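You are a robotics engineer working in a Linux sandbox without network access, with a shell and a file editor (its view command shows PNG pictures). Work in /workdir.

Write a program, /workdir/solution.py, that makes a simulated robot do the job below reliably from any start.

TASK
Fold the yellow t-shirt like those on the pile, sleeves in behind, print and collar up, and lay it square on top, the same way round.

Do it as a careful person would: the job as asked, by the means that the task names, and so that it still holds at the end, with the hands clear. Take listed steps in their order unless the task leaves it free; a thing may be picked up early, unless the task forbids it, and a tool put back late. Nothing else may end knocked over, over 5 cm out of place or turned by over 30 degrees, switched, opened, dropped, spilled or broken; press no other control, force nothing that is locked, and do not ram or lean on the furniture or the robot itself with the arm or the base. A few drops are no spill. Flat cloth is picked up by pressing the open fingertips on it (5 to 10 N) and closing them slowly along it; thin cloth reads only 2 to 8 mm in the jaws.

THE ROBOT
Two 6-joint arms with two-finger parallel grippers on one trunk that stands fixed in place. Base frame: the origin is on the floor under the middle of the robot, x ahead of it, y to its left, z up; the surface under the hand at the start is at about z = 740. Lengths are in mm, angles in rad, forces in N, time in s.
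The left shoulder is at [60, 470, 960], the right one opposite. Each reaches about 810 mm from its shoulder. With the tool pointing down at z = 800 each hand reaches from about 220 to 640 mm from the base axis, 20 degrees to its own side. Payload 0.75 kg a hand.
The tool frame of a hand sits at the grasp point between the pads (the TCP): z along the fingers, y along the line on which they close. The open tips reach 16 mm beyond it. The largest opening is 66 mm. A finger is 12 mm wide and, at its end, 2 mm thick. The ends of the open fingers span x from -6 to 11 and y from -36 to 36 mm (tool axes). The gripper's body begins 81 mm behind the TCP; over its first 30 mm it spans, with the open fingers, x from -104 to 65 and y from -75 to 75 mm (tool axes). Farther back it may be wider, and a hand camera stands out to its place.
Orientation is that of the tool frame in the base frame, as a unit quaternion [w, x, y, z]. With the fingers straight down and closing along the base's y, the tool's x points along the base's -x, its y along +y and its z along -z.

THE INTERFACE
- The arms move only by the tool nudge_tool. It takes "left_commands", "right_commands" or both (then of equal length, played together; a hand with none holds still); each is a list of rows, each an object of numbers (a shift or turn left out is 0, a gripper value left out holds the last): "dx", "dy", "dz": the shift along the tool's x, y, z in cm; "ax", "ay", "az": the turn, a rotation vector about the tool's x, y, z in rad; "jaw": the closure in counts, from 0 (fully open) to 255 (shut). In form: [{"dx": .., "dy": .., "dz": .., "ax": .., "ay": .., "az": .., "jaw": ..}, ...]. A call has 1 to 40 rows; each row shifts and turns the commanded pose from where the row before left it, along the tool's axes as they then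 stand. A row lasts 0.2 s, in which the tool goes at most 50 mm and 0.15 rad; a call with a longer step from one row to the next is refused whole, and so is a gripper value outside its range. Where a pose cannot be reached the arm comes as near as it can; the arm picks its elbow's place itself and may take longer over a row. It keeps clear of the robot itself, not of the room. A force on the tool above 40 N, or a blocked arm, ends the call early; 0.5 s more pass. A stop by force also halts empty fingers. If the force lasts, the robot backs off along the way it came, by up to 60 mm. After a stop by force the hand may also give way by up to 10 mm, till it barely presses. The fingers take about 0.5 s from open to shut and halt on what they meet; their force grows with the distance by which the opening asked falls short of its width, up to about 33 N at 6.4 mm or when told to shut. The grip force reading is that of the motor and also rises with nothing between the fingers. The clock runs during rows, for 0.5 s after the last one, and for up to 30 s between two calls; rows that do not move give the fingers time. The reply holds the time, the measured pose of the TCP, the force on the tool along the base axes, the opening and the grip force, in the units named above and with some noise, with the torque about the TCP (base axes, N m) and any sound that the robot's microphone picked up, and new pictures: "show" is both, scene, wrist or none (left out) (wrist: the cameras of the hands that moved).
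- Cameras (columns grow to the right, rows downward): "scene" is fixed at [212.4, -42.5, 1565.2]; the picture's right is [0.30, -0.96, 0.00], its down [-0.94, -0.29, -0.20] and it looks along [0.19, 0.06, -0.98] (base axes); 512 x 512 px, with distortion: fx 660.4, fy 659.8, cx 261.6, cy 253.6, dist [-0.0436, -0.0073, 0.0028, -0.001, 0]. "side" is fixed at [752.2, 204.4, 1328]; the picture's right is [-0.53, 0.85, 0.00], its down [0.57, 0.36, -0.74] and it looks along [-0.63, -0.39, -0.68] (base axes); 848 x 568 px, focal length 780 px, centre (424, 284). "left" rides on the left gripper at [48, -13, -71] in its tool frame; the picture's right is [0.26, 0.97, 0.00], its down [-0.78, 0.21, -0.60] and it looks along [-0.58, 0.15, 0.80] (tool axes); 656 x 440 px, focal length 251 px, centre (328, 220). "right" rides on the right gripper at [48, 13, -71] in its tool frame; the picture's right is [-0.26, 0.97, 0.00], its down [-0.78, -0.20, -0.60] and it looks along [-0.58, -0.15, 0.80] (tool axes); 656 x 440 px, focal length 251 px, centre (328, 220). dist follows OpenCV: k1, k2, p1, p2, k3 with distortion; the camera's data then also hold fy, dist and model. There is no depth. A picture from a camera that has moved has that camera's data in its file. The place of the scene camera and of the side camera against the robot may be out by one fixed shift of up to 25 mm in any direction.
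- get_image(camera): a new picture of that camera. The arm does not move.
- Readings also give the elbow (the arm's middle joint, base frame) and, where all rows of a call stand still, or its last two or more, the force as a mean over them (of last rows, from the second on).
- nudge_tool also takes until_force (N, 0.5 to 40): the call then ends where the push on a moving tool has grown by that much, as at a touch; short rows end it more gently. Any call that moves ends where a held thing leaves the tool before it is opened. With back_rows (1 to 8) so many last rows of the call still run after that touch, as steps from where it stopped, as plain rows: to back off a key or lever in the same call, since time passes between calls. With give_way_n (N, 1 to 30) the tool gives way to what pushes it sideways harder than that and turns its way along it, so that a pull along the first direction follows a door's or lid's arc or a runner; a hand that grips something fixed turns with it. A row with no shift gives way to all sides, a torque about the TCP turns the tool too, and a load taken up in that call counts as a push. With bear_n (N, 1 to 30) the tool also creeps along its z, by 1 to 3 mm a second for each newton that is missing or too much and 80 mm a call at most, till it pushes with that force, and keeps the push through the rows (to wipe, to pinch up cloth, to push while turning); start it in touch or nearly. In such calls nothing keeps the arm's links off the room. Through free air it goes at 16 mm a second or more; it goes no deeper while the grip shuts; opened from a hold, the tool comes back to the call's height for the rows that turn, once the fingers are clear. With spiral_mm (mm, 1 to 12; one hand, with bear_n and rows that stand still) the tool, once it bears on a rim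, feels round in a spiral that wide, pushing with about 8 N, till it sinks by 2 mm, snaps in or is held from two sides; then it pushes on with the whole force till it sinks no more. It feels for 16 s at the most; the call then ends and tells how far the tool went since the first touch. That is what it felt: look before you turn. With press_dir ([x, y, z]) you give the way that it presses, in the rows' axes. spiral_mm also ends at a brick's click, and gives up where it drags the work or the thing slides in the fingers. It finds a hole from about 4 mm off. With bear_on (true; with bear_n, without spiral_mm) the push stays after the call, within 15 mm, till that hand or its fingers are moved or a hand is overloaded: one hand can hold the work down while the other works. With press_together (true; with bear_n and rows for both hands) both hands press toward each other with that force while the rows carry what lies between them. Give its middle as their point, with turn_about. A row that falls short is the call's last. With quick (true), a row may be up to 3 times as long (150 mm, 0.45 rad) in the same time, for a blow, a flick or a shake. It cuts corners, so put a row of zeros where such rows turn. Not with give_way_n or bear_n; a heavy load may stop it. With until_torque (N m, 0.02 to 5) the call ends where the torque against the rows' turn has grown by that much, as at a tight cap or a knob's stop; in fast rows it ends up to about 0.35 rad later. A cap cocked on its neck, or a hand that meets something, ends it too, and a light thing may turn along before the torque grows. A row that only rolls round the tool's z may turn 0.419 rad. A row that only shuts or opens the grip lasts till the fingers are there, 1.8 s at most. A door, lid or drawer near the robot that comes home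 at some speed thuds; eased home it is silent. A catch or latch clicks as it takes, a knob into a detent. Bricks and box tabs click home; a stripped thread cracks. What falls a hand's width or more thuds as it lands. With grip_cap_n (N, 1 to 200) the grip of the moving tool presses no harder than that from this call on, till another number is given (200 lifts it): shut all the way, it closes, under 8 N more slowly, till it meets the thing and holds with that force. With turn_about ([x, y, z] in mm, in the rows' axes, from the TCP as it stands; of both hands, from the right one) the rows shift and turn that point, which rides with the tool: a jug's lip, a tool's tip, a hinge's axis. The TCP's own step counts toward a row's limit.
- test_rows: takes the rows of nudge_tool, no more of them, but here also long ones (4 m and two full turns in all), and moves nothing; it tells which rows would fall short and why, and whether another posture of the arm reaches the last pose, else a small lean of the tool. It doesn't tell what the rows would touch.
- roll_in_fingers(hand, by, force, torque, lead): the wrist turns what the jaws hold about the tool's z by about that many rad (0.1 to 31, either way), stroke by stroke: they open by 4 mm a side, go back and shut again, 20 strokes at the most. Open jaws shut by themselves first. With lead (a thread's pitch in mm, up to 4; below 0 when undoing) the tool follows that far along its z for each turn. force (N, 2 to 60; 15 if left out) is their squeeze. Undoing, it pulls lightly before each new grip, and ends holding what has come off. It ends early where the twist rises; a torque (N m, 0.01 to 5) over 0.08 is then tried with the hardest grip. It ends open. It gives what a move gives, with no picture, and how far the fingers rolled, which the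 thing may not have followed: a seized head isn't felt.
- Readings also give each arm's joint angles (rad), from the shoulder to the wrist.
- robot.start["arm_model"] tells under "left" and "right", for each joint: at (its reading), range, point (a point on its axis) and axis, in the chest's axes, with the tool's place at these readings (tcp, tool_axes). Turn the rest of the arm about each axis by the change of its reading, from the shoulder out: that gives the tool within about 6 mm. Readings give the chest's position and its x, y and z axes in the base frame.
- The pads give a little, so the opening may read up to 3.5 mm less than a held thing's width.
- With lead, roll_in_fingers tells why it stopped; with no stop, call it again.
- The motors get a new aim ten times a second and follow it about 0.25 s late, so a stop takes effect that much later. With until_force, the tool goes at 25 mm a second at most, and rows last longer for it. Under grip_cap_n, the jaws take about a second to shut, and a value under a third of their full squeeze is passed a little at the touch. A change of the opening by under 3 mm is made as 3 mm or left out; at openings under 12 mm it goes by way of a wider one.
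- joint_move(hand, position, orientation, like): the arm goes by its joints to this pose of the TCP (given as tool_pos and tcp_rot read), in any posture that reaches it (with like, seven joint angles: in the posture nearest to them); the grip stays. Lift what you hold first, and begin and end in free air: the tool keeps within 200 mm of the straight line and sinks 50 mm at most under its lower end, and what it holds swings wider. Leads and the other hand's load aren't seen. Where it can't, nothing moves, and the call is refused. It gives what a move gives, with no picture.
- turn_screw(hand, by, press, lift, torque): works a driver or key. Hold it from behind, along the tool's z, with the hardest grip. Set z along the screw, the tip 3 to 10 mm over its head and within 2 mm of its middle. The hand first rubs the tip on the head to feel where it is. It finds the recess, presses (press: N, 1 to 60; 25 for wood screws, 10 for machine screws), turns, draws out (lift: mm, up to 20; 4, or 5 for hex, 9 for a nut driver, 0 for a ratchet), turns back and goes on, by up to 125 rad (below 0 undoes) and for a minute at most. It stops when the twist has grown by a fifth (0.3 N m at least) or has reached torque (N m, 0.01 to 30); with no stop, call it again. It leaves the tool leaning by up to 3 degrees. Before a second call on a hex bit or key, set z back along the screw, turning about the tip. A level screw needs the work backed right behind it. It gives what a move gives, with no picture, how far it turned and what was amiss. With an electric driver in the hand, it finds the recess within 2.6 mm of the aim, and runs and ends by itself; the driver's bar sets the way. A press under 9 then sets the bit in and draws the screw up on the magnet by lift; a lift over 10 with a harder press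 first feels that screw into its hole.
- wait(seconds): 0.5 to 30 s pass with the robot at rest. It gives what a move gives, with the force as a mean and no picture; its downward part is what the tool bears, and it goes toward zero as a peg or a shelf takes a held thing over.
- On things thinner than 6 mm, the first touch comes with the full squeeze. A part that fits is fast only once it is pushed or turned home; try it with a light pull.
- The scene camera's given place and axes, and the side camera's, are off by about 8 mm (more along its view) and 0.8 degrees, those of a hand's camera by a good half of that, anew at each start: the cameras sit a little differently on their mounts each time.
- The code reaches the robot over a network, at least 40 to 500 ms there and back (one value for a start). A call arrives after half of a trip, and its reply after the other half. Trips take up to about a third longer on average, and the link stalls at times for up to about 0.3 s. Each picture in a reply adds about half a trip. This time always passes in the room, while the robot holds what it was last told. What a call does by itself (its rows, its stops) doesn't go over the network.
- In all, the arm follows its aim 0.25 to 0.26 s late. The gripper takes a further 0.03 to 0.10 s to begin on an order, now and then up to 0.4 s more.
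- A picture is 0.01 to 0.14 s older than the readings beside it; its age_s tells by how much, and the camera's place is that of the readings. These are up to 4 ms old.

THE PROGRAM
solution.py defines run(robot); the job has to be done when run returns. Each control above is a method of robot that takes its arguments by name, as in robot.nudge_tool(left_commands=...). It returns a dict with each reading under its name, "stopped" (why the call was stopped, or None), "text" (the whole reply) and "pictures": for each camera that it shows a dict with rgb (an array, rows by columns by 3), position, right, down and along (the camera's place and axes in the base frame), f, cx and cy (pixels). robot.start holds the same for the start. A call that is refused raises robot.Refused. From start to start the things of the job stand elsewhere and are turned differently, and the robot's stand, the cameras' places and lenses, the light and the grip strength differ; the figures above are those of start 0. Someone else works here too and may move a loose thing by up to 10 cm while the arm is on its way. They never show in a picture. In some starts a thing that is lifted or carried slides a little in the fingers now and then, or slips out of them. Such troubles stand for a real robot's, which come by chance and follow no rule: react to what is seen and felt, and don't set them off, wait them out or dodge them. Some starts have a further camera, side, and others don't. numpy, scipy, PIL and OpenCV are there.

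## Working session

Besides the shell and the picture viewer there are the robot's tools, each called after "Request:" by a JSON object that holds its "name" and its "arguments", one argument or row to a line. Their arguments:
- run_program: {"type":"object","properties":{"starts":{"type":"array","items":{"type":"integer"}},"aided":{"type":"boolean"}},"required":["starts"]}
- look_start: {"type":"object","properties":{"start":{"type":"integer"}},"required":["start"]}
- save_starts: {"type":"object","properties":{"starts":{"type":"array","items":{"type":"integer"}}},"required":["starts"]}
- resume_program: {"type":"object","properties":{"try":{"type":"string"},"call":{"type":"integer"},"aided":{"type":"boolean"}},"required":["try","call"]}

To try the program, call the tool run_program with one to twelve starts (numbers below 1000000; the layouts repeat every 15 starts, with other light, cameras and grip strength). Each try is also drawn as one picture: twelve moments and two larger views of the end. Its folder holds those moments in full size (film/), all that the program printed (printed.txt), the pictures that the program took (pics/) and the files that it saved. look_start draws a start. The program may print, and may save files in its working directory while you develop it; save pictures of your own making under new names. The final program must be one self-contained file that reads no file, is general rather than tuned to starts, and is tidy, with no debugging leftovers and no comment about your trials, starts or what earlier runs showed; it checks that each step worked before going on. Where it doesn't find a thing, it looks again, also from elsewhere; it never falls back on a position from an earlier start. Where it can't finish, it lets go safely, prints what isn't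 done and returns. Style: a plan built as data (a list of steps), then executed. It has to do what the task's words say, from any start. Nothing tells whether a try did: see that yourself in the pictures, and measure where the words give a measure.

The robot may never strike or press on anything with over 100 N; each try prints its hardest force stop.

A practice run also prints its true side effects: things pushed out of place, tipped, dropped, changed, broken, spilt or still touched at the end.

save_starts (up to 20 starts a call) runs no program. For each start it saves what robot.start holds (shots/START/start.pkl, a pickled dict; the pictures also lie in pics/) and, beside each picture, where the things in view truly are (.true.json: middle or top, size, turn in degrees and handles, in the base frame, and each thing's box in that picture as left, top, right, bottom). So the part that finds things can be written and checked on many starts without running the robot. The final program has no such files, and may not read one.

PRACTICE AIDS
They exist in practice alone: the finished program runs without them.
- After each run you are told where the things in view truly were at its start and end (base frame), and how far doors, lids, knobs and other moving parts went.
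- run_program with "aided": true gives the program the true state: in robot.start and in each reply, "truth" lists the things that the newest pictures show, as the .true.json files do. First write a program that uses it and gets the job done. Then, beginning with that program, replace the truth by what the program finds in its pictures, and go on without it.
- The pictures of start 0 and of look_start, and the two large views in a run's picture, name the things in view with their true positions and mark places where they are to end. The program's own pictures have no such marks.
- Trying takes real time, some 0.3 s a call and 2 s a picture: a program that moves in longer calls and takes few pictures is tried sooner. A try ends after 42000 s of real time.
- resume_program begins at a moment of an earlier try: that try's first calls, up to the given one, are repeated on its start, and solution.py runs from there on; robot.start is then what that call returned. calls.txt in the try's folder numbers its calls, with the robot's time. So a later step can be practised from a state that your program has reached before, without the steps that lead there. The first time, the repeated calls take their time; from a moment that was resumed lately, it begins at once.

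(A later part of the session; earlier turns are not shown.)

```bash
cd /workdir && ls -la . src dev runs && cat src/a_geometry.py
```

```text
.:
total 72
drwxr-xr-x  9 agent agent  4096 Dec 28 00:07 .
drwxr-xr-x 22 root  root   4096 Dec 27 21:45 ..
drwxr-xr-x  2 agent agent  4096 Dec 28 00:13 dev
drwxr-xr-x  2 agent agent  4096 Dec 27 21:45 pics
drwxr-xr-x 41 agent agent  4096 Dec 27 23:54 runs
drwxr-xr-x 17 agent agent  4096 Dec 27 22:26 shots
-rw-r--r--  1 agent agent 34393 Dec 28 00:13 solution.py
drwxr-xr-x  2 agent agent  4096 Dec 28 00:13 src
drwxr-xr-x  3 agent agent  4096 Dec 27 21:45 start0
drwxr-xr-x  3 agent agent  4096 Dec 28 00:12 tmp

dev:
total 100
drwxr-xr-x 2 agent agent 4096 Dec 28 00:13 .
drwxr-xr-x 9 agent agent 4096 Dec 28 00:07 ..
-rw-r--r-- 1 agent agent  254 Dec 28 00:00 cal.py
-rw-r--r-- 1 agent agent 1203 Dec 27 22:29 e1.py
-rw-r--r-- 1 agent agent 1917 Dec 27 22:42 e2.py
-rw-r--r-- 1 agent agent 2030 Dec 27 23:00 e3.py
-rw-r--r-- 1 agent agent 2046 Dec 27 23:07 e4.py
-rw-r--r-- 1 agent agent 1841 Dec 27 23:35 e5.py
-rw-r--r-- 1 agent agent 2528 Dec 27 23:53 e6.py
-rw-r--r-- 1 agent agent 4244 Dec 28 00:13 e7.py
-rw-r--r-- 1 agent agent 4441 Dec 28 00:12 fake.py
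-rw-r--r-- 1 agent agent 3516 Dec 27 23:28 fe.py
-rw-r--r-- 1 agent agent 2908 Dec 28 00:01 fit1.py
-rw-r--r-- 1 agent agent 1902 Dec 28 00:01 fit2.py
-rw-r--r-- 1 agent agent 2090 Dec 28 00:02 fit3.py
-rw-r--r-- 1 agent agent 1487 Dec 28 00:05 fit4.py
-rw-r--r-- 1 agent agent 3493 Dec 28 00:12 harness.py
-rw-r--r-- 1 agent agent 5325 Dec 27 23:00 lib0.py
-rw-r--r-- 1 agent agent 7166 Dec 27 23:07 lib1.py
-rw-r--r-- 1 agent agent  842 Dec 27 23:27 mont.py
-rw-r--r-- 1 agent agent 1403 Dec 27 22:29 util.py

runs:
total 164
drwxr-xr-x 41 agent agent 4096 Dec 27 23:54 .
drwxr-xr-x  9 agent agent 4096 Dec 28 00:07 ..
drwxr-xr-x  4 agent agent 4096 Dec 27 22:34 002_start0
drwxr-xr-x  4 agent agent 4096 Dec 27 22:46 003_start0
drwxr-xr-x  4 agent agent 4096 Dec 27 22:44 003_start7
drwxr-xr-x  4 agent agent 4096 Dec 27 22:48 003_start9
drwxr-xr-x  4 agent agent 4096 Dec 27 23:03 004_start0
drwxr-xr-x  4 agent agent 4096 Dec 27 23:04 004_start10
drwxr-xr-x  4 agent agent 4096 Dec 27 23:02 004_start11
drwxr-xr-x  4 agent agent 4096 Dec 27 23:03 004_start12
drwxr-xr-x  4 agent agent 4096 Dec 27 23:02 004_start13
drwxr-xr-x  4 agent agent 4096 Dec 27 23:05 004_start14
drwxr-xr-x  4 agent agent 4096 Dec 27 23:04 004_start3
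drwxr-xr-x  4 agent agent 4096 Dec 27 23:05 004_start4
drwxr-xr-x  4 agent agent 4096 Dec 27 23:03 004_start7
drwxr-xr-x  4 agent agent 4096 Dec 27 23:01 004_start8
drwxr-xr-x  4 agent agent 4096 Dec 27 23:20 005_start0
drwxr-xr-x  4 agent agent 4096 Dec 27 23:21 005_start11
drwxr-xr-x  4 agent agent 4096 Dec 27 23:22 005_start12
drwxr-xr-x  4 agent agent 4096 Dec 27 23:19 005_start13
drwxr-xr-x  4 agent agent 4096 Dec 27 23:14 005_start4
drwxr-xr-x  4 agent agent 4096 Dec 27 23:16 005_start7
drwxr-xr-x  4 agent agent 4096 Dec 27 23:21 005_start8
drwxr-xr-x  4 agent agent 4096 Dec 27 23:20 005_start9
drwxr-xr-x  4 agent agent 4096 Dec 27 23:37 006_start0
drwxr-xr-x  4 agent agent 4096 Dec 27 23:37 006_start1
drwxr-xr-x  4 agent agent 4096 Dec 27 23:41 006_start10
drwxr-xr-x  4 agent agent 4096 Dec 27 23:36 006_start11
drwxr-xr-x  4 agent agent 4096 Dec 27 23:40 006_start12
drwxr-xr-x  4 agent agent 4096 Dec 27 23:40 006_start14
drwxr-xr-x  4 agent agent 4096 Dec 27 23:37 006_start2
drwxr-xr-x  4 agent agent 4096 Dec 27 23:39 006_start3
drwxr-xr-x  4 agent agent 4096 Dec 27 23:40 006_start4
drwxr-xr-x  4 agent agent 4096 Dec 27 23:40 006_start8
drwxr-xr-x  4 agent agent 4096 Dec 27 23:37 006_start9
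drwxr-xr-x  4 agent agent 4096 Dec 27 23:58 007_start0
drwxr-xr-x  4 agent agent 4096 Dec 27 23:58 007_start10
drwxr-xr-x  4 agent agent 4096 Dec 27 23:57 007_start4
drwxr-xr-x  4 agent agent 4096 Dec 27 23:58 007_start5
drwxr-xr-x  4 agent agent 4096 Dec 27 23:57 007_start6
drwxr-xr-x  4 agent agent 4096 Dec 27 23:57 007_start9

src:
total 44
drwxr-xr-x 2 agent agent 4096 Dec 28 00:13 .
drwxr-xr-x 9 agent agent 4096 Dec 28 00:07 ..
-rw-r--r-- 1 agent agent 8297 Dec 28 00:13 a_geometry.py
-rw-r--r-- 1 agent agent 9962 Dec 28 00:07 b_vision.py
-rw-r--r-- 1 agent agent 8397 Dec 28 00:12 c_body.py
"""Fold the t-shirt that lies print down on the table and lay it on the pile.

Lengths are in mm and angles in degrees, in the robot's base frame. A hand's pose is the
array [x, y, z, yaw, tx, ty]: the point between the fingertips, the turn about the vertical
(the jaws close across it), and the way and angle by which the fingers point off the vertical.
"""
from collections import namedtuple

import cv2
import numpy as np
from scipy.optimize import least_squares
from scipy.spatial.transform import Rotation

HANDS = ("left", "right")
SIDE = {"left": 1, "right": -1}
UP = np.array([0.0, 0.0, 1.0])

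TABLE = 740.0
CLOTH = TABLE + 2.5                 # top of the flat shirt
BEAM_FACE, BEAM_TOP = 175.0, 833.0  # the beam that carries the arms
TIP = 16.0                          # the fingertips beyond the TCP
WRIST = 216.0                       # the wrist's centre behind the fingertips
REACH = 575.0                       # the wrist's centre from the shoulder, at the most
OPEN = 66.0
HULL = np.array([(x, y, z) for x in (-104, 65) for y in (-75, 75) for z in (-97, -130)]
                + [(x, y, -55) for x in (-20, 20) for y in (-70, 70)], float)


class Trouble(Exception):
    """A step cannot be brought to its end."""


# ---------------------------------------------------------------- geometry

def unit(angle):
    return np.array([np.cos(np.radians(angle)), np.sin(np.radians(angle))])


def heading(vector):
    return np.degrees(np.arctan2(vector[1], vector[0]))


def wrap(angle, period=360):
    return (angle + period / 2) % period - period / 2


def turn(vector):
    """Rotation matrix of a rotation vector in degrees."""
    return Rotation.from_rotvec(np.radians(vector)).as_matrix()


def pose(xy, z, yaw, tilt=(0, 0)):
    return np.array([xy[0], xy[1], z, yaw, tilt[0], tilt[1]], float)


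def shifted(hand_pose, xy=(0, 0), z=0, tilt=(0, 0)):
    return hand_pose + pose(xy, z, 0, tilt)


def axes_of(hand_pose):
    _, _, _, yaw, tx, ty = hand_pose
    return turn([ty, -tx, 0]) @ turn([0, 0, yaw]) @ np.diag([-1.0, 1.0, -1.0])


def mirrored(half):
    """A whole outline from its left half, which ends on the middle line."""
    return np.array(half + [(u, -v) for u, v in half[-2::-1]], float)


def signed_distance(points, polygon):
    edges = np.roll(polygon, -1, 0) - polygon
    offsets = points[:, None] - polygon
    along = np.clip((offsets * edges).sum(-1) / (edges ** 2).sum(-1), 0, 1)
    gaps = ((offsets - along[..., None] * edges) ** 2).sum(-1)
    k, i = gaps.argmin(1), np.arange(len(points))
    side = edges[k, 0] * offsets[i, k, 1] - edges[k, 1] * offsets[i, k, 0]
    return np.sqrt(gaps[i, k]) * np.where(side < 0, -1, 1)


def softened(errors, scale):
    """Residuals that stop growing beyond scale, so that stray points count little."""
    return errors / np.sqrt(scale ** 2 + errors ** 2)


class Frame:
    """Place and turn of a garment: u runs toward its collar, v to the left of that."""

    def __init__(self, origin, yaw):
        self.origin, self.yaw = np.array(origin[:2], float), float(yaw)
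        self.axes = np.array([unit(yaw), unit(yaw + 90)])

    @staticmethod
    def placing(uv, xy, yaw):
        return Frame(np.asarray(xy) - Frame((0, 0), yaw).world(uv), yaw)

    def world(self, uv):
        return self.origin + np.asarray(uv, float) @ self.axes

    def local(self, xy):
        return (np.asarray(xy)[..., :2] - self.origin) @ self.axes.T

    def moved(self, pivot, change):
        return Frame.placing(pivot, self.world(pivot) + change[:2], self.yaw + change[2])


# The flat t-shirt, from the middle of its hem.
HEM_CORNER, ARMPIT, CUFF_LOW, CUFF_HIGH = np.array([(0, 166.5), (264.5, 167), (249, 204), (342.5, 263.5)])
SHIRT = mirrored([HEM_CORNER, ARMPIT, CUFF_LOW, CUFF_HIGH, (378.5, 207.5), (406, 157.5),
                  (443.5, 67.5), (455.5, 53.5), (443, 28), (440, 0)])
LENGTH = SHIRT[:, 0].max()
MIDDLE = np.array([LENGTH / 2, 0])


# ---------------------------------------------------------------- arms

class Arm:
    """One arm's kinematics, with the offsets by which its joints differ from their readings."""

    JOINTS = [0, 1, 3, 4, 5, 6]

    def __init__(self, name, start):
        model, chest = start["arm_model"][name], np.array(start["chest position"])
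        self.name = name
        self.points = np.array(model["point"])[self.JOINTS] + chest
        self.axes = np.array(model["axis"])[self.JOINTS]
        self.axes /= np.linalg.norm(self.axes, axis=1)[:, None]
        self.zero = np.array(model["at"])[self.JOINTS]
        self.tcp = np.array(model["tcp"]) + chest
        self.tool = Rotation.from_matrix(np.array(model["tool_axes"]).T).as_matrix()
        self.shoulder = self.points[1]
        self.offsets = np.zeros(6)
        self.read(start)
        self.command = self.joints

    def read(self, reply):
        self.joints = np.array(reply[self.name + "_joint angles"])[self.JOINTS]
        self.opening = reply[self.name + "_opening"]

    def forward(self, joints):
        """The TCP, the tool's axes, and a point on each joint's axis with that axis."""
        rotation, shift, points, axes = np.eye(3), np.zeros(3), [], []
        steps = Rotation.from_rotvec(self.axes * (joints - self.zero)[:, None]).as_matrix()
        for point, axis, step in zip(self.points, self.axes, steps):
            points.append(rotation @ point + shift)
            axes.append(rotation @ axis)
            rotation = rotation @ step
            shift = points[-1] - rotation @ point
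        return rotation @ self.tcp + shift, rotation @ self.tool, np.array(points), np.array(axes)

    def joints_for(self, hand_pose, near):
        """The joint readings, close to near, at which the hand truly has this pose."""
        wanted = axes_of(hand_pose)
        target, joints = hand_pose[:3] - TIP * wanted[:, 2], near + self.offsets
        for _ in range(20):
            tcp, tool, points, axes = self.forward(joints)
            error = np.r_[target - tcp, 300 * Rotation.from_matrix(wanted @ tool.T).as_rotvec()]
            if np.abs(error).max() < 0.02:
                break
            jacobian = np.c_[np.cross(axes, tcp - points), 300 * axes].T
            joints = joints + np.linalg.solve(jacobian.T @ jacobian + 100 * np.eye(6), jacobian.T @ error)
        return joints - self.offsets

    def pose_at(self, joints):
        tcp, tool = self.forward(joints + self.offsets)[:2]
        tip, fingers = tcp + TIP * tool[:, 2], tool[:, 2]
        tilt = np.degrees(np.arccos(np.clip(-fingers[2], -1, 1))) * unit(heading(fingers))
        yaw = heading(turn([-tilt[1], tilt[0], 0]) @ -tool[:, 0])
        return pose(tip, tip[2], self.yaw_near(tip, yaw, 360), tilt)

    def actual(self):
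        return self.pose_at(self.joints)

    def aim(self):
        return self.pose_at(self.command)

    def outward(self, xy):
        return heading(xy[:2] - self.shoulder[:2])

    def yaw_near(self, xy, yaw, period=180):
        """The equivalent yaw that rolls the wrist least."""
        return self.outward(xy) + wrap(yaw - self.outward(xy), period)

    def shortfall(self, hand_pose):
        """By how much the pose is out of reach or too near the beam."""
        tool = axes_of(hand_pose)
        hull = hand_pose[:3] + HULL @ tool.T
        beam = np.minimum(BEAM_FACE + 18 - hull[:, 0], BEAM_TOP + 18 - hull[:, 2]).max()
        return max(np.linalg.norm(hand_pose[:3] - WRIST * tool[:, 2] - self.shoulder) - REACH, beam, 0)

    def eased(self, hand_pose, ways=None):
        """The pose, tilted as little as need be along one of the ways to be within reach and clear."""
        ways = ways or (self.outward(hand_pose), 180)
        options = (shifted(hand_pose, tilt=angle * unit(way)) for angle in range(0, 47, 2) for way in ways)
        return min(options, key=self.shortfall) if self.shortfall(hand_pose) else hand_pose

    def balls(self):
        """Spheres (centre, radius) that cover the arm as it stands."""
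        tcp, tool, points, _ = self.forward(self.joints + self.offsets)
        chain = [points[1], points[2], points[4], tcp - 110 * tool[:, 2]]
        links = [(a + (b - a) * t, 65) for a, b in zip(chain, chain[1:]) for t in np.linspace(0, 1, 6)]
        return links + [(tcp + tool @ (-20, 0, -105), 120), (tcp + tool @ (0, 0, -30), 65)]
```

```bash
cd /workdir && cat src/b_vision.py src/c_body.py
```

```text
# ---------------------------------------------------------------- seeing

# What the open fingers hide from the left hand's camera, in focal lengths from its centre.
FINGERS = [np.array([(-1.4, -0.40), (-0.22, -0.40), (-0.21, -0.12), (-0.72, 0.9), (-1.4, 0.9)]),
           np.array([(0.23, -0.08), (0.29, -0.21), (0.45, -0.21), (1.4, 0.22), (1.4, 0.9), (0.40, 0.9)])]


def cloth_masks(rgb):
    """Where a picture shows yellow cloth, and where it shows the purple print."""
    red, green, blue = cv2.split(cv2.GaussianBlur(rgb.astype(np.float32), (0, 0), 0.8))
    strength = np.minimum(red, 1.25 * green) - blue
    hue = (strength > np.maximum(0.3 * red, 30)) & (green > 0.58 * red) & (green < 1.2 * red)
    window = np.ones((7, 7), np.uint8)
    inside = cv2.erode(hue.astype(np.uint8), window) > 0
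    yellow = inside | (hue & (strength > 0.5 * cv2.dilate(strength, window)))
    purple = (blue - green > np.maximum(0.3 * blue, 30)) & (red > green)
    return yellow.astype(np.uint8), purple.astype(np.uint8)


def borders(mask, unknown):
    """Points (column, row) on the outer borders of a mask, away from where it is unknown."""
    barred = cv2.dilate(unknown.astype(np.uint8), np.ones((7, 7), np.uint8),
                        borderType=cv2.BORDER_CONSTANT, borderValue=1)
    found = [np.zeros((0, 2))]
    for contour in cv2.findContours(mask.astype(np.uint8), cv2.RETR_EXTERNAL, cv2.CHAIN_APPROX_NONE)[0]:
        ring = contour[:, 0]
        if len(ring) > 60:
            along = np.roll(ring, -3, 0) - np.roll(ring, 3, 0)
            out = np.c_[-along[:, 1], along[:, 0]] / (np.linalg.norm(along, axis=1)[:, None] + 1e-9)
            smooth = sum(np.roll(ring, k, 0) for k in range(-2, 3)) / 5 + 0.5 * out
            found.append(smooth[barred[ring[:, 1], ring[:, 0]] == 0])
    return np.vstack(found)


class View:
    """A picture, with its camera's place put right by the arm's offsets and the mount's."""

    def __init__(self, name, picture, arms, mount):
        self.name, self.mount, self.rgb = name, mount, picture["rgb"]
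        self.arm = arms.get(name)
        self.joints = self.arm.joints if self.arm else None
        self.position = np.array(picture["position"], float)
        self.axes = np.array([picture["right"], picture["down"], picture["along"]], float).T
        self.focal = np.array([picture["f"], picture.get("fy", picture["f"])], float)
        self.centre = np.array([picture["cx"], picture["cy"]], float)
        self.lens = np.array(picture.get("dist", np.zeros(5)), float)
        self.yellow, self.purple = cloth_masks(self.rgb)
        self.hidden = np.zeros(self.yellow.shape, np.uint8)
        if self.arm:
            for finger in FINGERS:
                corners = finger * (SIDE[name], 1) * self.focal + self.centre
                cv2.fillPoly(self.hidden, [corners.astype(np.int32)], 1)
        for other in arms.values():
            if other is not self.arm:
                self.hide(other.balls())

    def hide(self, balls):
        position, axes = self.placed()
        for centre, radius in balls:
            x, y, depth = (centre - position) @ axes
            if depth > radius and np.hypot(x, y) < 2 * depth:
                column, row = (np.array([x, y]) / depth * self.focal + self.centre).astype(int)
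                size = self.focal[0] * radius * np.linalg.norm([x, y, depth]) / depth ** 2
                cv2.circle(self.hidden, (int(column), int(row)), int(size), 1, -1)

    def placed(self):
        position, axes = self.position, self.axes
        if self.arm:
            read_tcp, read_tool = self.arm.forward(self.joints)[:2]
            tcp, tool = self.arm.forward(self.joints + self.arm.offsets)[:2]
            position, axes = tcp + tool @ read_tool.T @ (position - read_tcp), tool @ read_tool.T @ axes
        return position + axes @ self.mount[:3], axes @ turn(self.mount[3:])

    def pixels(self, points):
        position, axes = self.placed()
        local = (points - position) @ axes
        x, y = np.moveaxis(local[..., :2] / np.maximum(local[..., 2:], 1), -1, 0)
        k1, k2, p1, p2, k3 = self.lens
        square = np.minimum(x * x + y * y, 1)
        gain = 1 + square * (k1 + square * (k2 + square * k3))
        bent = np.stack([x * gain + 2 * p1 * x * y + p2 * (square + 2 * x * x),
                         y * gain + 2 * p2 * x * y + p1 * (square + 2 * y * y)], -1)
        return np.where(local[..., 2:] > 1, np.clip(bent * self.focal + self.centre, -9, 9999), -9)

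    def rays(self, pixels):
        flat = ((pixels - self.centre) / self.focal).reshape(-1, 1, 2)
        return np.c_[cv2.undistortPoints(flat, np.eye(3), self.lens)[:, 0], np.ones(len(pixels))]

    def ground(self, rays, z):
        position, axes = self.placed()
        ways = rays @ axes.T
        return position[:2] + ways[:, :2] * ((z - position[2]) / np.minimum(ways[:, 2], -0.05))[:, None]

    def behind_beam(self, xy, z):
        position = self.placed()[0]
        share = (BEAM_TOP - z) / max(position[2] - z, 1)
        return xy[..., 0] + (position[0] - xy[..., 0]) * min(share, 1) < BEAM_FACE + 8


class Map:
    """What several views show on a level plane around a place, steep views counting most."""

    def __init__(self, views, centre, radius, z=CLOTH, step=2.0):
        self.step, self.corner = step, np.asarray(centre[:2]) - radius
        ticks = np.arange(0, 2 * radius, step)
        self.xy = self.corner + np.stack(np.meshgrid(ticks, ticks), -1)
        points = np.dstack([self.xy, np.full(self.xy.shape[:2], z)])
        sums = np.zeros(self.xy.shape[:2] + (3,))
        for view in views:
            layers = np.dstack([view.yellow | view.purple, view.purple, 1 - view.hidden]).astype(np.float32)
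            seen = cv2.remap(layers, view.pixels(points).astype(np.float32), None, cv2.INTER_LINEAR)
            sight = view.placed()[0] - points
            steep = sight[..., 2] / np.linalg.norm(sight, axis=-1)
            usable = (seen[..., 2] > 0.99) & (steep > 0.35) & ~view.behind_beam(self.xy, z)
            sums += seen * (usable * steep ** 8)[..., None]
        self.known = sums[..., 2] > 0
        self.cloth = sums[..., 0] > 0.5 * sums[..., 2]
        self.print = sums[..., 1] > 0.5 * sums[..., 2]

    def drawn(self, polygon):
        mask = np.zeros(self.known.shape, np.uint8)
        cv2.fillPoly(mask, [np.round((polygon - self.corner) / self.step * 16).astype(np.int32)], 1, shift=4)
        return mask > 0

    def edge(self):
        return self.corner + self.step * borders(self.cloth, ~self.known)

    def search(self, polygon, pivot, yaws):
        """The frame in which the polygon, with bare table round it, matches best."""
        votes = np.where(self.cloth, 1.0, -0.6).astype(np.float32) * self.known
        half = int(np.linalg.norm(polygon - pivot, axis=1).max() / self.step) + 10
        best = (-np.inf, None)
        for yaw in yaws:
            shape = np.zeros((2 * half + 1,) * 2, np.float32)
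            corners = Frame.placing(pivot, (0, 0), yaw).world(polygon) / self.step + half
            cv2.fillPoly(shape, [np.round(corners).astype(np.int32)], 1)
            kernel = 2 * shape - cv2.dilate(shape, np.ones((2 * int(16 / self.step) + 1,) * 2))
            _, score, _, (column, row) = cv2.minMaxLoc(cv2.filter2D(votes, -1, kernel, borderType=cv2.BORDER_CONSTANT))
            if score > best[0]:
                best = (score, Frame.placing(pivot, self.xy[row, column], yaw))
        return best[1]

    def fit(self, polygon, frame, pivot, where=None):
        """The frame near this one that lays the polygon on the cloth's edge, and how much of the
        edge then lies on it. where(uv) picks the part of the edge that counts."""
        points, change = self.edge(), np.zeros(3)
        for scale in (12, 5, 2):
            local = frame.moved(pivot, change).local(points)
            used = points[(np.abs(signed_distance(local, polygon)) < 40) & (where(local) if where else True)]
            if len(used) * self.step < 50:
                return frame, 0.0

            def gaps(x):
                return signed_distance(frame.moved(pivot, x).local(used), polygon)

            change = least_squares(lambda x: np.r_[softened(gaps(x), scale), x / (30, 30, 8)], change).x
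        return frame.moved(pivot, change), np.mean(np.abs(gaps(change)) < 5)


def calibrate(views, arms, mounts, frame):
    """Fit the joints' offsets, the cameras' mounts and the shirt's frame to its outline in all
    the views. Gives the frame and the share of the outline's points that agree."""
    rays = []
    for view in views:
        pixels = borders(view.yellow, view.hidden)
        rays.append(view.rays(pixels[::len(pixels) // 120 + 1]) if len(pixels) else np.zeros((0, 3)))
    spread = np.r_[40, 40, 5, [1.2, 1.2, 1.2, 3, 2, 2] * 2,
                   np.ravel([[4.5] * 3 + [0.4] * 3 if name in arms else [14] * 3 + [0.7] * 3 for name in mounts])]

    def apply(x):
        for arm, offsets in zip(arms.values(), x[3:15].reshape(2, 6)):
            arm.offsets = np.radians(offsets)
        for mount, values in zip(mounts.values(), x[15:].reshape(-1, 6)):
            mount[:] = values
        return frame.moved(MIDDLE, x[:3])

    def gaps(x, chosen):
        shirt = apply(x)
        return signed_distance(shirt.local(np.vstack([v.ground(r, CLOTH) for v, r in zip(views, chosen)])), SHIRT)

    x = np.zeros(len(spread))
    for scale in (25, 10, 4, 2):
        shirt, chosen = apply(x), []
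        for view, ray in zip(views, rays):
            xy = view.ground(ray, CLOTH)
            near = np.abs(signed_distance(shirt.local(xy), SHIRT)) < 20 + 2 * scale
            chosen.append(ray[near & ~view.behind_beam(xy, CLOTH)])
        x = least_squares(lambda x: np.r_[0.6 * softened(gaps(x, chosen), scale), x / spread], x,
                          x_scale=spread, ftol=1e-3, max_nfev=15).x
    agreeing = np.mean(np.abs(gaps(x, chosen)) < 4)
    return apply(x), agreeing


# ---------------------------------------------------------------- moving

# Places from which the left hand's camera looks at something: (x and y from it, z, yaw, tilt).
LOOK = [(-60, 250, 1040, -90, tilt) for tilt in (0, 17, 34)]
LOOK_ROUND = [(50, 170, 960, -150, 10), (-40, 130, 890, -160, 0), (-30, 130, 930, -60, 12),
              (-50, 130, 900, 40, 8), (-130, 140, 1000, 0, 6), (-130, 140, 1000, 0, 28)]

# A pinch: the outer finger's place, the way inward, the opening, the dip of the outer finger.
Grip = namedtuple("Grip", "outer inward opening dip")


class Stopped(Trouble):
    """The robot ended a move early."""


class Body:
    """Both arms and the cameras, worked in true poses."""

    def __init__(self, robot):
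        self.robot = robot
        self.arms = {hand: Arm(hand, robot.start) for hand in HANDS}
        self.mounts = {name: np.zeros(6) for name in robot.start["pictures"]}

    def actual(self, hand):
        return self.arms[hand].actual()

    def aim(self, hand):
        return self.arms[hand].aim()

    def take(self, reply):
        for arm in self.arms.values():
            arm.read(reply)

    def play(self, paths, openings=None, **options):
        """One row for each pose of the hands' paths, which are equally long."""
        count = len(next(iter(paths.values())))
        openings = openings if isinstance(openings, list) else [openings] * count
        for first in range(0, count, 40):
            commands, ends = {}, {}
            for hand, path in paths.items():
                arm = self.arms[hand]
                rows, joints = [], arm.command
                for hand_pose, opening in zip(path[first:first + 40], openings[first:]):
                    tcp, tool = arm.forward(joints)[:2]
                    joints = arm.joints_for(hand_pose, joints)
                    next_tcp, next_tool = arm.forward(joints)[:2]
                    step = np.r_[tool.T @ (next_tcp - tcp) / 10, Rotation.from_matrix(tool.T @ next_tool).as_rotvec()]
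                    rows.append(dict(zip(("dx", "dy", "dz", "ax", "ay", "az"), step.round(6).tolist())))
                    if opening is not None:
                        rows[-1]["jaw"] = int(round(255 * (1 - opening / OPEN)))
                commands[hand + "_commands"], ends[hand] = rows, joints
            try:
                reply = self.robot.nudge_tool(**commands, **options)
            except self.robot.Refused as refusal:
                raise Trouble(f"a move was refused ({refusal})") from None
            self.take(reply)
            for hand in paths:
                self.arms[hand].command = self.arms[hand].joints if reply["stopped"] else ends[hand]
            if reply["stopped"]:
                raise Stopped(reply["stopped"])

    def move(self, ways, step=42, opening=None, **options):
        """Take the hands together through their lists of poses, at most step a row."""
        paths = {hand: [self.aim(hand)] for hand in ways}
        for leg in zip(*ways.values()):
            spans = [goal - path[-1] for goal, path in zip(leg, paths.values())]
            rows = max(max(np.linalg.norm(span[:3]) / step, (abs(span[3]) + np.linalg.norm(span[4:])) / 7.5)
                       for span in spans)
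            for goal, path in zip(leg, paths.values()):
                path.extend(np.linspace(path[-1], goal, int(rows) + 2)[1:])
        self.play({hand: path[1:] for hand, path in paths.items()}, opening, **options)

    def shift(self, hands, step=20, opening=None, **change):
        self.move({hand: [shifted(self.aim(hand), **change)] for hand in hands}, step, opening)

    def hold(self, hands, openings, **options):
        """Stand still for as many rows as there are openings."""
        self.play({hand: [self.aim(hand)] * len(openings) for hand in hands}, openings, **options)

    def settle(self, goals, tries=4):
        """Make up for the joints' friction and sag till the hands are truly at their goals."""
        most = np.array([12, 12, 12, 2, 2, 2])
        for _ in range(tries):
            errors = {hand: goal - self.actual(hand) for hand, goal in goals.items()}
            wrong = [hand for hand in goals if np.abs(errors[hand]).max() > 1.6]
            if not wrong:
                return
            self.play({hand: [self.aim(hand) + np.clip(errors[hand], -most, most)] * 2
                       for hand in wrong})

    def travel(self, goals, opening=OPEN, clear=850):
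        """Go to the goals through free air, no lower than clear on the way."""
        for _ in range(2):
            ways = {}
            for hand, goal in goals.items():
                arm, here = self.arms[hand], self.aim(hand)
                ways[hand] = [arm.eased(shifted(end, z=max(clear - end[2], 0))) for end in (here, goal)] + [goal]
            self.move(ways, opening=opening)
            self.hold(goals, [opening])
            astray = [hand for hand in goals if np.linalg.norm((goals[hand] - self.actual(hand))[:3]) > 22]
            if not astray:
                return
            for hand in astray:
                self.arms[hand].command = self.arms[hand].joints
        raise Trouble(f"the {astray[0]} hand does not get to its place")

    def view(self, name):
        picture = self.robot.get_image(camera=name)["pictures"][name]
        return View(name, picture, self.arms, self.mounts[name])

    def look(self, centre, places=LOOK, hands=HANDS):
        """Views of a place from the hands' cameras, and from the fixed ones."""
        views = []
        for dx, dy, z, yaw, tilt in places:
            goals = {}
            for hand in hands:
                arm, side = self.arms[hand], SIDE[hand]
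                xy = np.maximum(centre + np.array([dx, side * dy]), (270, -np.inf))
                goals[hand] = arm.eased(pose(xy, z, arm.yaw_near(xy, side * yaw, 360), tilt * unit(side * yaw)))
            self.travel(goals)
            fixed = [] if views else [name for name in self.mounts if name not in HANDS]
            views += [self.view(name) for name in list(hands) + fixed]
        return views

    def slide(self, start, end, spots):
        """Press on the cloth at a spot for each hand, and slide it from one frame to the other."""
        pivot = np.mean(list(spots.values()), 0)
        change = np.r_[end.world(pivot) - start.world(pivot), wrap(end.yaw - start.yaw)]
        rows = int(max(np.linalg.norm(change[:2]) / 16, abs(change[2]) / 4.5)) + 2
        paths = {}
        for hand, spot in spots.items():
            arm, paths[hand] = self.arms[hand], []
            yaw = arm.outward(start.moved(pivot, change / 2).world(spot))
            for share in np.linspace(0, 1, rows):
                taut = pivot + (spot - pivot) * (1 + 0.02 * min(5 * share, 1))
                xy = start.moved(pivot, change * share).world(taut)
                paths[hand].append(arm.eased(pose(xy, CLOTH + 7, yaw + change[2] * (share - 0.5))))
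        self.travel({hand: shifted(path[0], z=45) for hand, path in paths.items()}, opening=10)
        self.move({hand: [shifted(path[0], z=8)] for hand, path in paths.items()}, step=15)
        self.settle({hand: shifted(path[0], z=8) for hand, path in paths.items()}, tries=2)
        self.play({hand: path[:1] * 5 + path + path[-1:] * 2 for hand, path in paths.items()}, bear_n=5)
        self.shift(spots, z=45, step=15)

    def grip_pose(self, hand, grip, z):
        arm = self.arms[hand]
        xy = grip.outer + unit(grip.inward) * grip.opening / 2
        yaw = arm.yaw_near(xy, grip.inward + 90)
        return arm.eased(pose(xy, z, yaw, grip.dip * unit(grip.inward)), (yaw, yaw + 180))

    def pinch(self, grips, top=CLOTH):
        """From above the grips: press the open fingertips on the cloth and close them slowly."""
        opening = max(grip.opening for grip in grips.values())
        goals = {hand: self.grip_pose(hand, grip, top + 8) for hand, grip in grips.items()}
        self.move({hand: [shifted(goal, z=8)] for hand, goal in goals.items()}, step=15, opening=opening)
        self.settle({hand: shifted(goal, z=8) for hand, goal in goals.items()}, tries=2)
        self.shift(grips, z=-8)
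        self.settle(goals, tries=3)
        self.hold(grips, [None] * 6, bear_n=7)
        self.touched(grips)
        self.hold(grips, [None] * 2 + list(np.arange(opening - 6, 9, -6)) + [0, 0], bear_n=7)

    def touched(self, grips):
        pass
```

```bash
cd /workdir && cat dev/harness.py dev/e7.py dev/fake.py
```

```text
# ======== dev harness
import pickle, time, traceback
np.set_printoptions(precision=1,suppress=True,linewidth=220)
LOG=open('log.txt','w')
def log(*a): print(*a,file=LOG,flush=True)
LAYOUT={(450,47):0,(427,-38):1,(441,-34):2,(462,154):3,(470,106):4,(414,-38):5,(427,-68):6,(436,70):7,(439,106):8,(429,23):9,(447,139):10,(459,93):11,(437,91):12,(431,71):13,(462,153):14}
def layout(robot):
    c=np.array(robot.start['truth'][0]['centre'][:2]); return LAYOUT[min(LAYOUT,key=lambda k:np.linalg.norm(c-k))]
class Spy:
    def __init__(s,robot): s.r=robot; s.start=robot.start; s.Refused=robot.Refused; s.calls=0; s.truth=robot.start.get('truth'); s.last=robot.start; s.n=0
    def __getattr__(s,k):
        def f(**kw):
            s.calls+=1; r=getattr(s.r,k)(**kw)
            if r.get('truth'): s.truth=r['truth']
            if k!='get_image': s.last=r
            return r
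        return f
_play=Body.play
def play(self,paths,openings=None,**o):
    who=[f.name for f in traceback.extract_stack()[-5:-1] if f.name not in('<dictcomp>','run')]
    try: _play(self,paths,openings,**o)
    except Trouble as e: log('   !!',e); print('!!',who[-3:],str(e)[:90]); raise
    finally:
        l=self.robot.last
        if 'travel' not in who or max(np.abs(self.actual(h)-self.aim(h))[:3].max() for h in paths)>14 and who[-1]=='hold':
            log(f"#{self.robot.calls} t={l['time_s']:.0f} w={time.time()%10000:.0f}",'>'.join(who[-3:]),' | '.join(f"{h[0]} {self.actual(h)} e{(self.actual(h)-self.aim(h))[:3]} Fz{l[h+'_wrist_force'][2]} o{l[h+'_opening']}" for h in paths))
Body.play=play
def save(b,tag,rgb):
    b.robot.n+=1; cv2.imwrite(f's{b.robot.n:02d}_{tag}.jpg',rgb[:,:,::-1],[1,92])
def snap(b,tag,*cams):
    for c in cams:
        if c in b.mounts: save(b,tag+'_'+c,b.view(c).rgb)
def mosaic(views,centre,r,z=CLOTH,step=1.0):
    t=np.arange(r,-r,-step); Y,X=np.meshgrid(centre[1]+t,centre[0]+t); P=np.dstack([X,Y,np.full_like(X,z)]); best=np.zeros(X.shape); out=np.zeros(X.shape+(3,),np.uint8)
    for v in views:
        px=v.pixels(P).astype(np.float32); ok=cv2.remap((1-v.hidden).astype(np.float32),px,None,1)>.99; d=v.placed()[0]-P
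        w=ok*(d[...,2]/np.linalg.norm(d,axis=-1))*(2 if v.name=='scene' else 1); k=w>best; out[k]=cv2.remap(v.rgb,px,None,1)[k]; best=np.maximum(best,w)
    return out
def show(b,tag,views,centre,r=330,polys=(),z=CLOTH,m=None):
    im=mosaic(views,centre,r,z); f=lambda xy:np.round(np.c_[centre[1]+r-xy[:,1],centre[0]+r-xy[:,0]]).astype(np.int32)
    for p in polys: cv2.polylines(im,[f(np.array(p))],True,(0,255,255),1)
    if m is not None:
        for x,y in f(m.edge())[::2]: cv2.circle(im,(int(x),int(y)),0,(255,0,0),-1)
    save(b,tag,im)
def dump(b,tag,views,**extra):
    vs=[]
    for v in views:
        d=dict(v.__dict__); d['rgb']=cv2.imencode('.jpg',v.rgb,[1,95])[1]; d['hidden']=cv2.imencode('.png',v.hidden)[1]; d['arm']=None; del d['yellow'],d['purple']; vs.append(d)
    pickle.dump(dict(views=vs,arms={h:dict(a.__dict__) for h,a in b.arms.items()},mounts=b.mounts,calls=b.robot.calls,truth=b.robot.truth,**extra),open(tag+'.pkl','wb'))
def tlog(b,tag,F=None):
    t=[t for t in b.robot.truth or [] if t['name']=='yellow t-shirt']
    if t:
        t=t[0]; P=np.array(t['own_corners']+[t['neck']]) if 'own_corners' in t else None
        log('TRUTH',tag,'calls',b.robot.calls,{k:v for k,v in t.items() if k not in('name','own_corners','corners','neck')},None if P is None else (np.c_[F.local(P),P[:,2]] if F else P).round().tolist())
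# cuff(pos,inset,dip) hem(dir,inset,dip) opening endtilt
V={0:((.5,-3,5),(45,2,3),28,0),1:((.5,3,0),(45,8,0),28,0),2:((.68,-3,5),(0,-3,5),28,0),3:((.68,3,0),(0,4,0),28,0),
   4:((.5,-3,5),(45,2,3),28,30),5:((.5,3,0),(45,8,0),28,30),6:((.68,-3,5),(0,-3,5),28,30),8:((.68,3,0),(0,4,0),28,30),
   9:((.6,-8,5),(45,-6,5),28,15),10:((.6,-3,6),(45,2,3),21,15),11:((.6,-3,4),(45,2,2),38,15),14:((.6,-10,5),(0,-10,5),28,30)}
def grips_for(F,sg,v,extra=0):
    (pos,ci,cd),(hd,hi,hdip),w,_=v; m=np.array([1,sg])
    cin=heading(CUFF_HIGH-CUFF_LOW)-90; hin=-90+hd
    cuff=CUFF_LOW+pos*(CUFF_HIGH-CUFF_LOW)+(ci+extra)*unit(cin); hem=HEM_CORNER+(0 if hd else np.array([11,0]))+(hi+extra)*unit(hin)
    return {'left':Grip(F.world(cuff*m),F.yaw+sg*cin,w,cd*(not extra)),'right':Grip(F.world(hem*m),F.yaw+sg*hin,w,hdip*(not extra))}
def side_fold(b,F,sg,v,tag):
    todo=list(HANDS); used={}
    for attempt in range(2):
        G=grips_for(F,sg,v,6*attempt); b.travel({h:b.grip_pose(h,G[h],815) for h in todo},clear=815); grips={}
        for h in todo:
            view=b.view(h); m=Map([view],G[h].outer,170,step=1.0); g=F.local(G[h].outer)
            L,ok=m.fit(SHIRT,F,g,lambda uv:np.linalg.norm(uv-g,axis=1)<100)
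            log(tag,h,'local',L.world(g)-F.world(g),round(L.yaw-F.yaw,1),round(ok,2)); grips[h]=grips_for(L,sg,v,6*attempt)[h]
            show(b,f'{tag}h_{h}',[view],G[h].outer,130,[L.world(SHIRT)],m=m)
        b.touched=lambda g:snap(b,tag+'0',*g)
        b.pinch(grips); snap(b,tag+'1',*grips); used.update(grips)
        todo=[h for h in todo if b.arms[h].opening<1.2]
        if not todo: break
        print(tag,'missed',todo)
        if attempt==0: b.hold(todo,[30]); b.shift(todo,z=50)
    paths={}; n=20; out=unit(F.yaw+sg*90)
    for h,g in used.items():
        a=b.actual(h); line={'left':92,'right':86}[h]; inner=F.local(g.outer+g.opening*unit(g.inward))[1]*sg; D=inner-line
        # the body is drawn along by the inner finger
        span=2*D-8; path=[]
        for t in np.arange(1,n+1)/n:
            s=np.cos(np.pi*t); hh=(D*.85-4)*(np.sin(np.pi*t)*.6+.4*(1-abs(s)))
            p=shifted(a,-out*span*(1-s)/2,hh+t*({'left':16,'right':12}[h]+(4 if sg<0 and h=='left' else 0)),v[3]*t*out)
            path.append(b.arms[h].eased(p,(b.arms[h].outward(p),-SIDE[h]*90)))
        paths[h]=path
    try: b.play(paths)
    except Stopped: pass
    b.settle({h:p[-1] for h,p in paths.items()},tries=2); snap(b,tag+'2',*HANDS)
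    b.hold(HANDS,[12,20]); snap(b,tag+'3',*HANDS)
    b.move({h:[b.aim(h)+np.r_[-45*axes_of(b.aim(h))[:,2],0,0,0]] for h in HANDS},step=12)
def locate(b,F,tag,where=None):
    c=F.world(MIDDLE); views=b.look(c); m=Map(views,c,340); G,ok=m.fit(SHIRT,F,MIDDLE,where)
    log(tag,'frame',G.world(MIDDLE),round(G.yaw,1),round(ok,2)); show(b,tag,views,c,330,[G.world(SHIRT)],m=m); dump(b,tag,views,frame=(G.origin,G.yaw)); tlog(b,tag,G)
    return G
def run(robot):
    v=V[layout(robot)]; log(v); b=Body(Spy(robot)); pile0=[t for t in robot.start['truth'] if t['name'].startswith('folded')]
    views=b.look(np.array([440,40.])); F=Map(views,(450,40),460,step=4).search(SHIRT,MIDDLE,range(0,360,4)); c=F.world(MIDDLE)
    views+=b.look(c,LOOK_ROUND); F,ok=calibrate(views,b.arms,b.mounts,F)
    log('cal',F.world(MIDDLE),F.yaw,ok,{h:np.degrees(a.offsets) for h,a in b.arms.items()},b.mounts); dump(b,'cal',views,frame=(F.origin,F.yaw)); tlog(b,'cal',F)
    views=b.look(np.array([400,-400.]),[(-100,0,1060,0,t) for t in (0,17,34)],['right']); m=Map(views,(420,-420),300,800)
    pc=m.xy[m.print].mean(0); views+=b.look(pc,[(0,-120,1060,90,5),(0,-120,1060,90,22),(110,0,1020,-150,10),(50,60,1040,-60,4)],['right'])
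    show(b,'pile',views[-4:],pc,220,z=800); dump(b,'pile',views,pc=pc)
    F=locate(b,F,'start'); cy=max(90,pc[1]+420)
    b.slide(F,Frame.placing(MIDDLE,(490,cy),90),{'right':np.array([35,-135.]),'left':np.array([315,195.])})
    F=locate(b,Frame.placing(MIDDLE,(490,cy),90),'turned')
    side_fold(b,F,1,v,'A'); F=locate(b,F,'foldA',lambda uv:uv[:,1]<30)
    T=Frame.placing(MIDDLE,(345,155),90); b.slide(F,T,{'right':np.array([90,55.]),'left':np.array([390,55.])})
    F=locate(b,T,'slid',lambda uv:uv[:,1]<30)
    side_fold(b,F,-1,v,'B'); F=locate(b,F,'foldB',lambda uv:abs(uv[:,1])<55)
"""Kinematic dry run: a fake robot that follows its commands and draws a flat shirt."""
import sys,os,pickle,numpy as np,cv2,copy
sys.path.insert(0,'/workdir/dev'); from util import load,truth
from scipy.spatial.transform import Rotation as Rot
os.makedirs('/workdir/tmp/fake',exist_ok=True); os.chdir('/workdir/tmp/fake')
S={}; exec(compile(open('/workdir/solution.py').read(),'solution.py','exec'),S)
class Refused(Exception): pass
class Fake:
    Refused=Refused
    def __init__(s,i):
        s.start=load(i); s.start['truth']=s.T=truth(i); s.arms={h:S['Arm'](h,s.start) for h in('left','right')}; s.t=0; s.op={'left':66,'right':66}; s.warn=set()
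        t=s.T[0]; c=np.array(t['own_corners'])[:,:2]; s.F=S['Frame']((c[0]+c[1])/2,S['heading'](c[1]-c[0])-90)
        T2=__import__('json').load(open(f'/workdir/shots/{i}/pics/000_right.true.json'))['things']; p=max([t for t in s.T+T2 if t['name'].startswith('folded')],key=lambda t:t['centre'][2]); s.P=S['Frame'](p['centre'],p['yaw']+90)
        s.cam={}
        for h,a in s.arms.items():
            p,R=a.forward(a.joints)[:2]; c=s.start['pictures'][h]; s.cam[h]=(R.T@(c['position']-p),R.T@np.array([c['right'],c['down'],c['along']]).T)
    def reply(s):
        r=dict(stopped=None,time_s=s.t,text='',pictures={},truth=s.T)
        for h,a in s.arms.items(): r.update({h+'_joint angles':np.insert(a.joints,2,0),h+'_opening':max(s.op[h],3),h+'_wrist_force':[0,0,0],h+'_grip_force':0})
        return r
    def wait(s,seconds): return s.reply()
    def nudge_tool(s,left_commands=None,right_commands=None,**kw):
        C={h:c for h,c in(('left',left_commands),('right',right_commands)) if c}; n=len(next(iter(C.values()))); assert all(len(c)==n for c in C.values()) and n<=40
        before={h:a.actual() for h,a in s.arms.items()}
        for k in range(n):
            for h,c in C.items():
                r=c[k]; a=s.arms[h]; p,R=a.forward(a.joints)[:2]; d=np.array([r['dx'],r['dy'],r['dz']])*10; w=np.array([r['ax'],r['ay'],r['az']])
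                if np.linalg.norm(d)>50 or np.linalg.norm(w)>.15: raise Refused(f'long row {d} {w}')
                p=p+R@d; R=R@Rot.from_rotvec(w).as_matrix(); f=R[:,2]; tilt=np.degrees(np.arccos(np.clip(-f[2],-1,1)))*S['unit'](S['heading'](f)); yaw=S['heading'](S['turn']([-tilt[1],tilt[0],0])@-R[:,0]); tip=p+16*f
                P=S['pose'](tip,tip[2],yaw,tilt); a.joints=a.joints_for(P,a.joints); rng=np.array(s.start['arm_model'][h]['range'])[a.JOINTS]
                if a.shortfall(P)>6: s.warn.add((h,'short',int(a.shortfall(P)),tuple(P.round(-1))))
                if ((a.joints<rng[:,0]+.05)|(a.joints>rng[:,1]-.05)).any(): s.warn.add((h,'joint',tuple(a.joints.round(1)),tuple(P.round(-1))))
                if 'jaw' in r: s.op[h]=66*(1-r['jaw']/255)
            bl,br=[a.balls()[6:] for a in s.arms.values()]; g=min(np.linalg.norm(p-q)-r1-r2 for p,r1 in bl for q,r2 in br)
            if g<0: s.warn.add(('near',int(g),tuple(s.arms['left'].actual()[:3].round(-1)),tuple(s.arms['right'].actual()[:3].round(-1))))
        if kw.get('bear_n') and len(C)==2:
            A=np.array([before[h][:2] for h in C]); B=np.array([s.arms[h].actual()[:2] for h in C]); dy=S['wrap'](S['heading'](B[1]-B[0])-S['heading'](A[1]-A[0])); s.F=S['Frame'].placing(s.F.local(A.mean(0)),B.mean(0),s.F.yaw+dy)
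        s.t+=n*.2+.5; return s.reply()
    def get_image(s,camera):
        c=dict(s.start['pictures'][camera])
        if camera in s.arms:
            a=s.arms[camera]; p,R=a.forward(a.joints)[:2]; c['position']=p+R@s.cam[camera][0]; c['right'],c['down'],c['along']=(R@s.cam[camera][1]).T
        c['rgb']=np.full(c['rgb'].shape,60,np.uint8); v=S['View'](camera,c,{},np.zeros(6)); H,W=c['rgb'].shape[:2]; ray=v.rays(np.stack(np.meshgrid(np.arange(0,W,2.),np.arange(0,H,2.)),-1).reshape(-1,2)); im=np.full((len(ray),3),60,np.uint8)
        im[S['signed_distance'](s.F.local(v.ground(ray,742.5)),S['SHIRT'])*SG>0]=(200,160,55); uv=s.P.local(v.ground(ray,800)); im[(abs(uv)<(114,94)).all(1)]=(200,160,55); im[abs(uv-(-25,0)).sum(1)<50]=(130,80,210)
        c['rgb']=cv2.resize(im.reshape(H//2,W//2,3),(W,H)); r=s.reply(); r['pictures']={camera:c}; return r
SG=np.sign(S['signed_distance'](np.array([[200,0.]]),S['SHIRT']))[0]
for i in map(int,sys.argv[1:]):
    r=Fake(i); S['run'](r); print(i,'time',round(r.t),'warnings',len(r.warn))
    for w in sorted(r.warn,key=str)[:int(os.environ.get('NW',8))]: print('   ',str(w).replace('np.float64',''))
```

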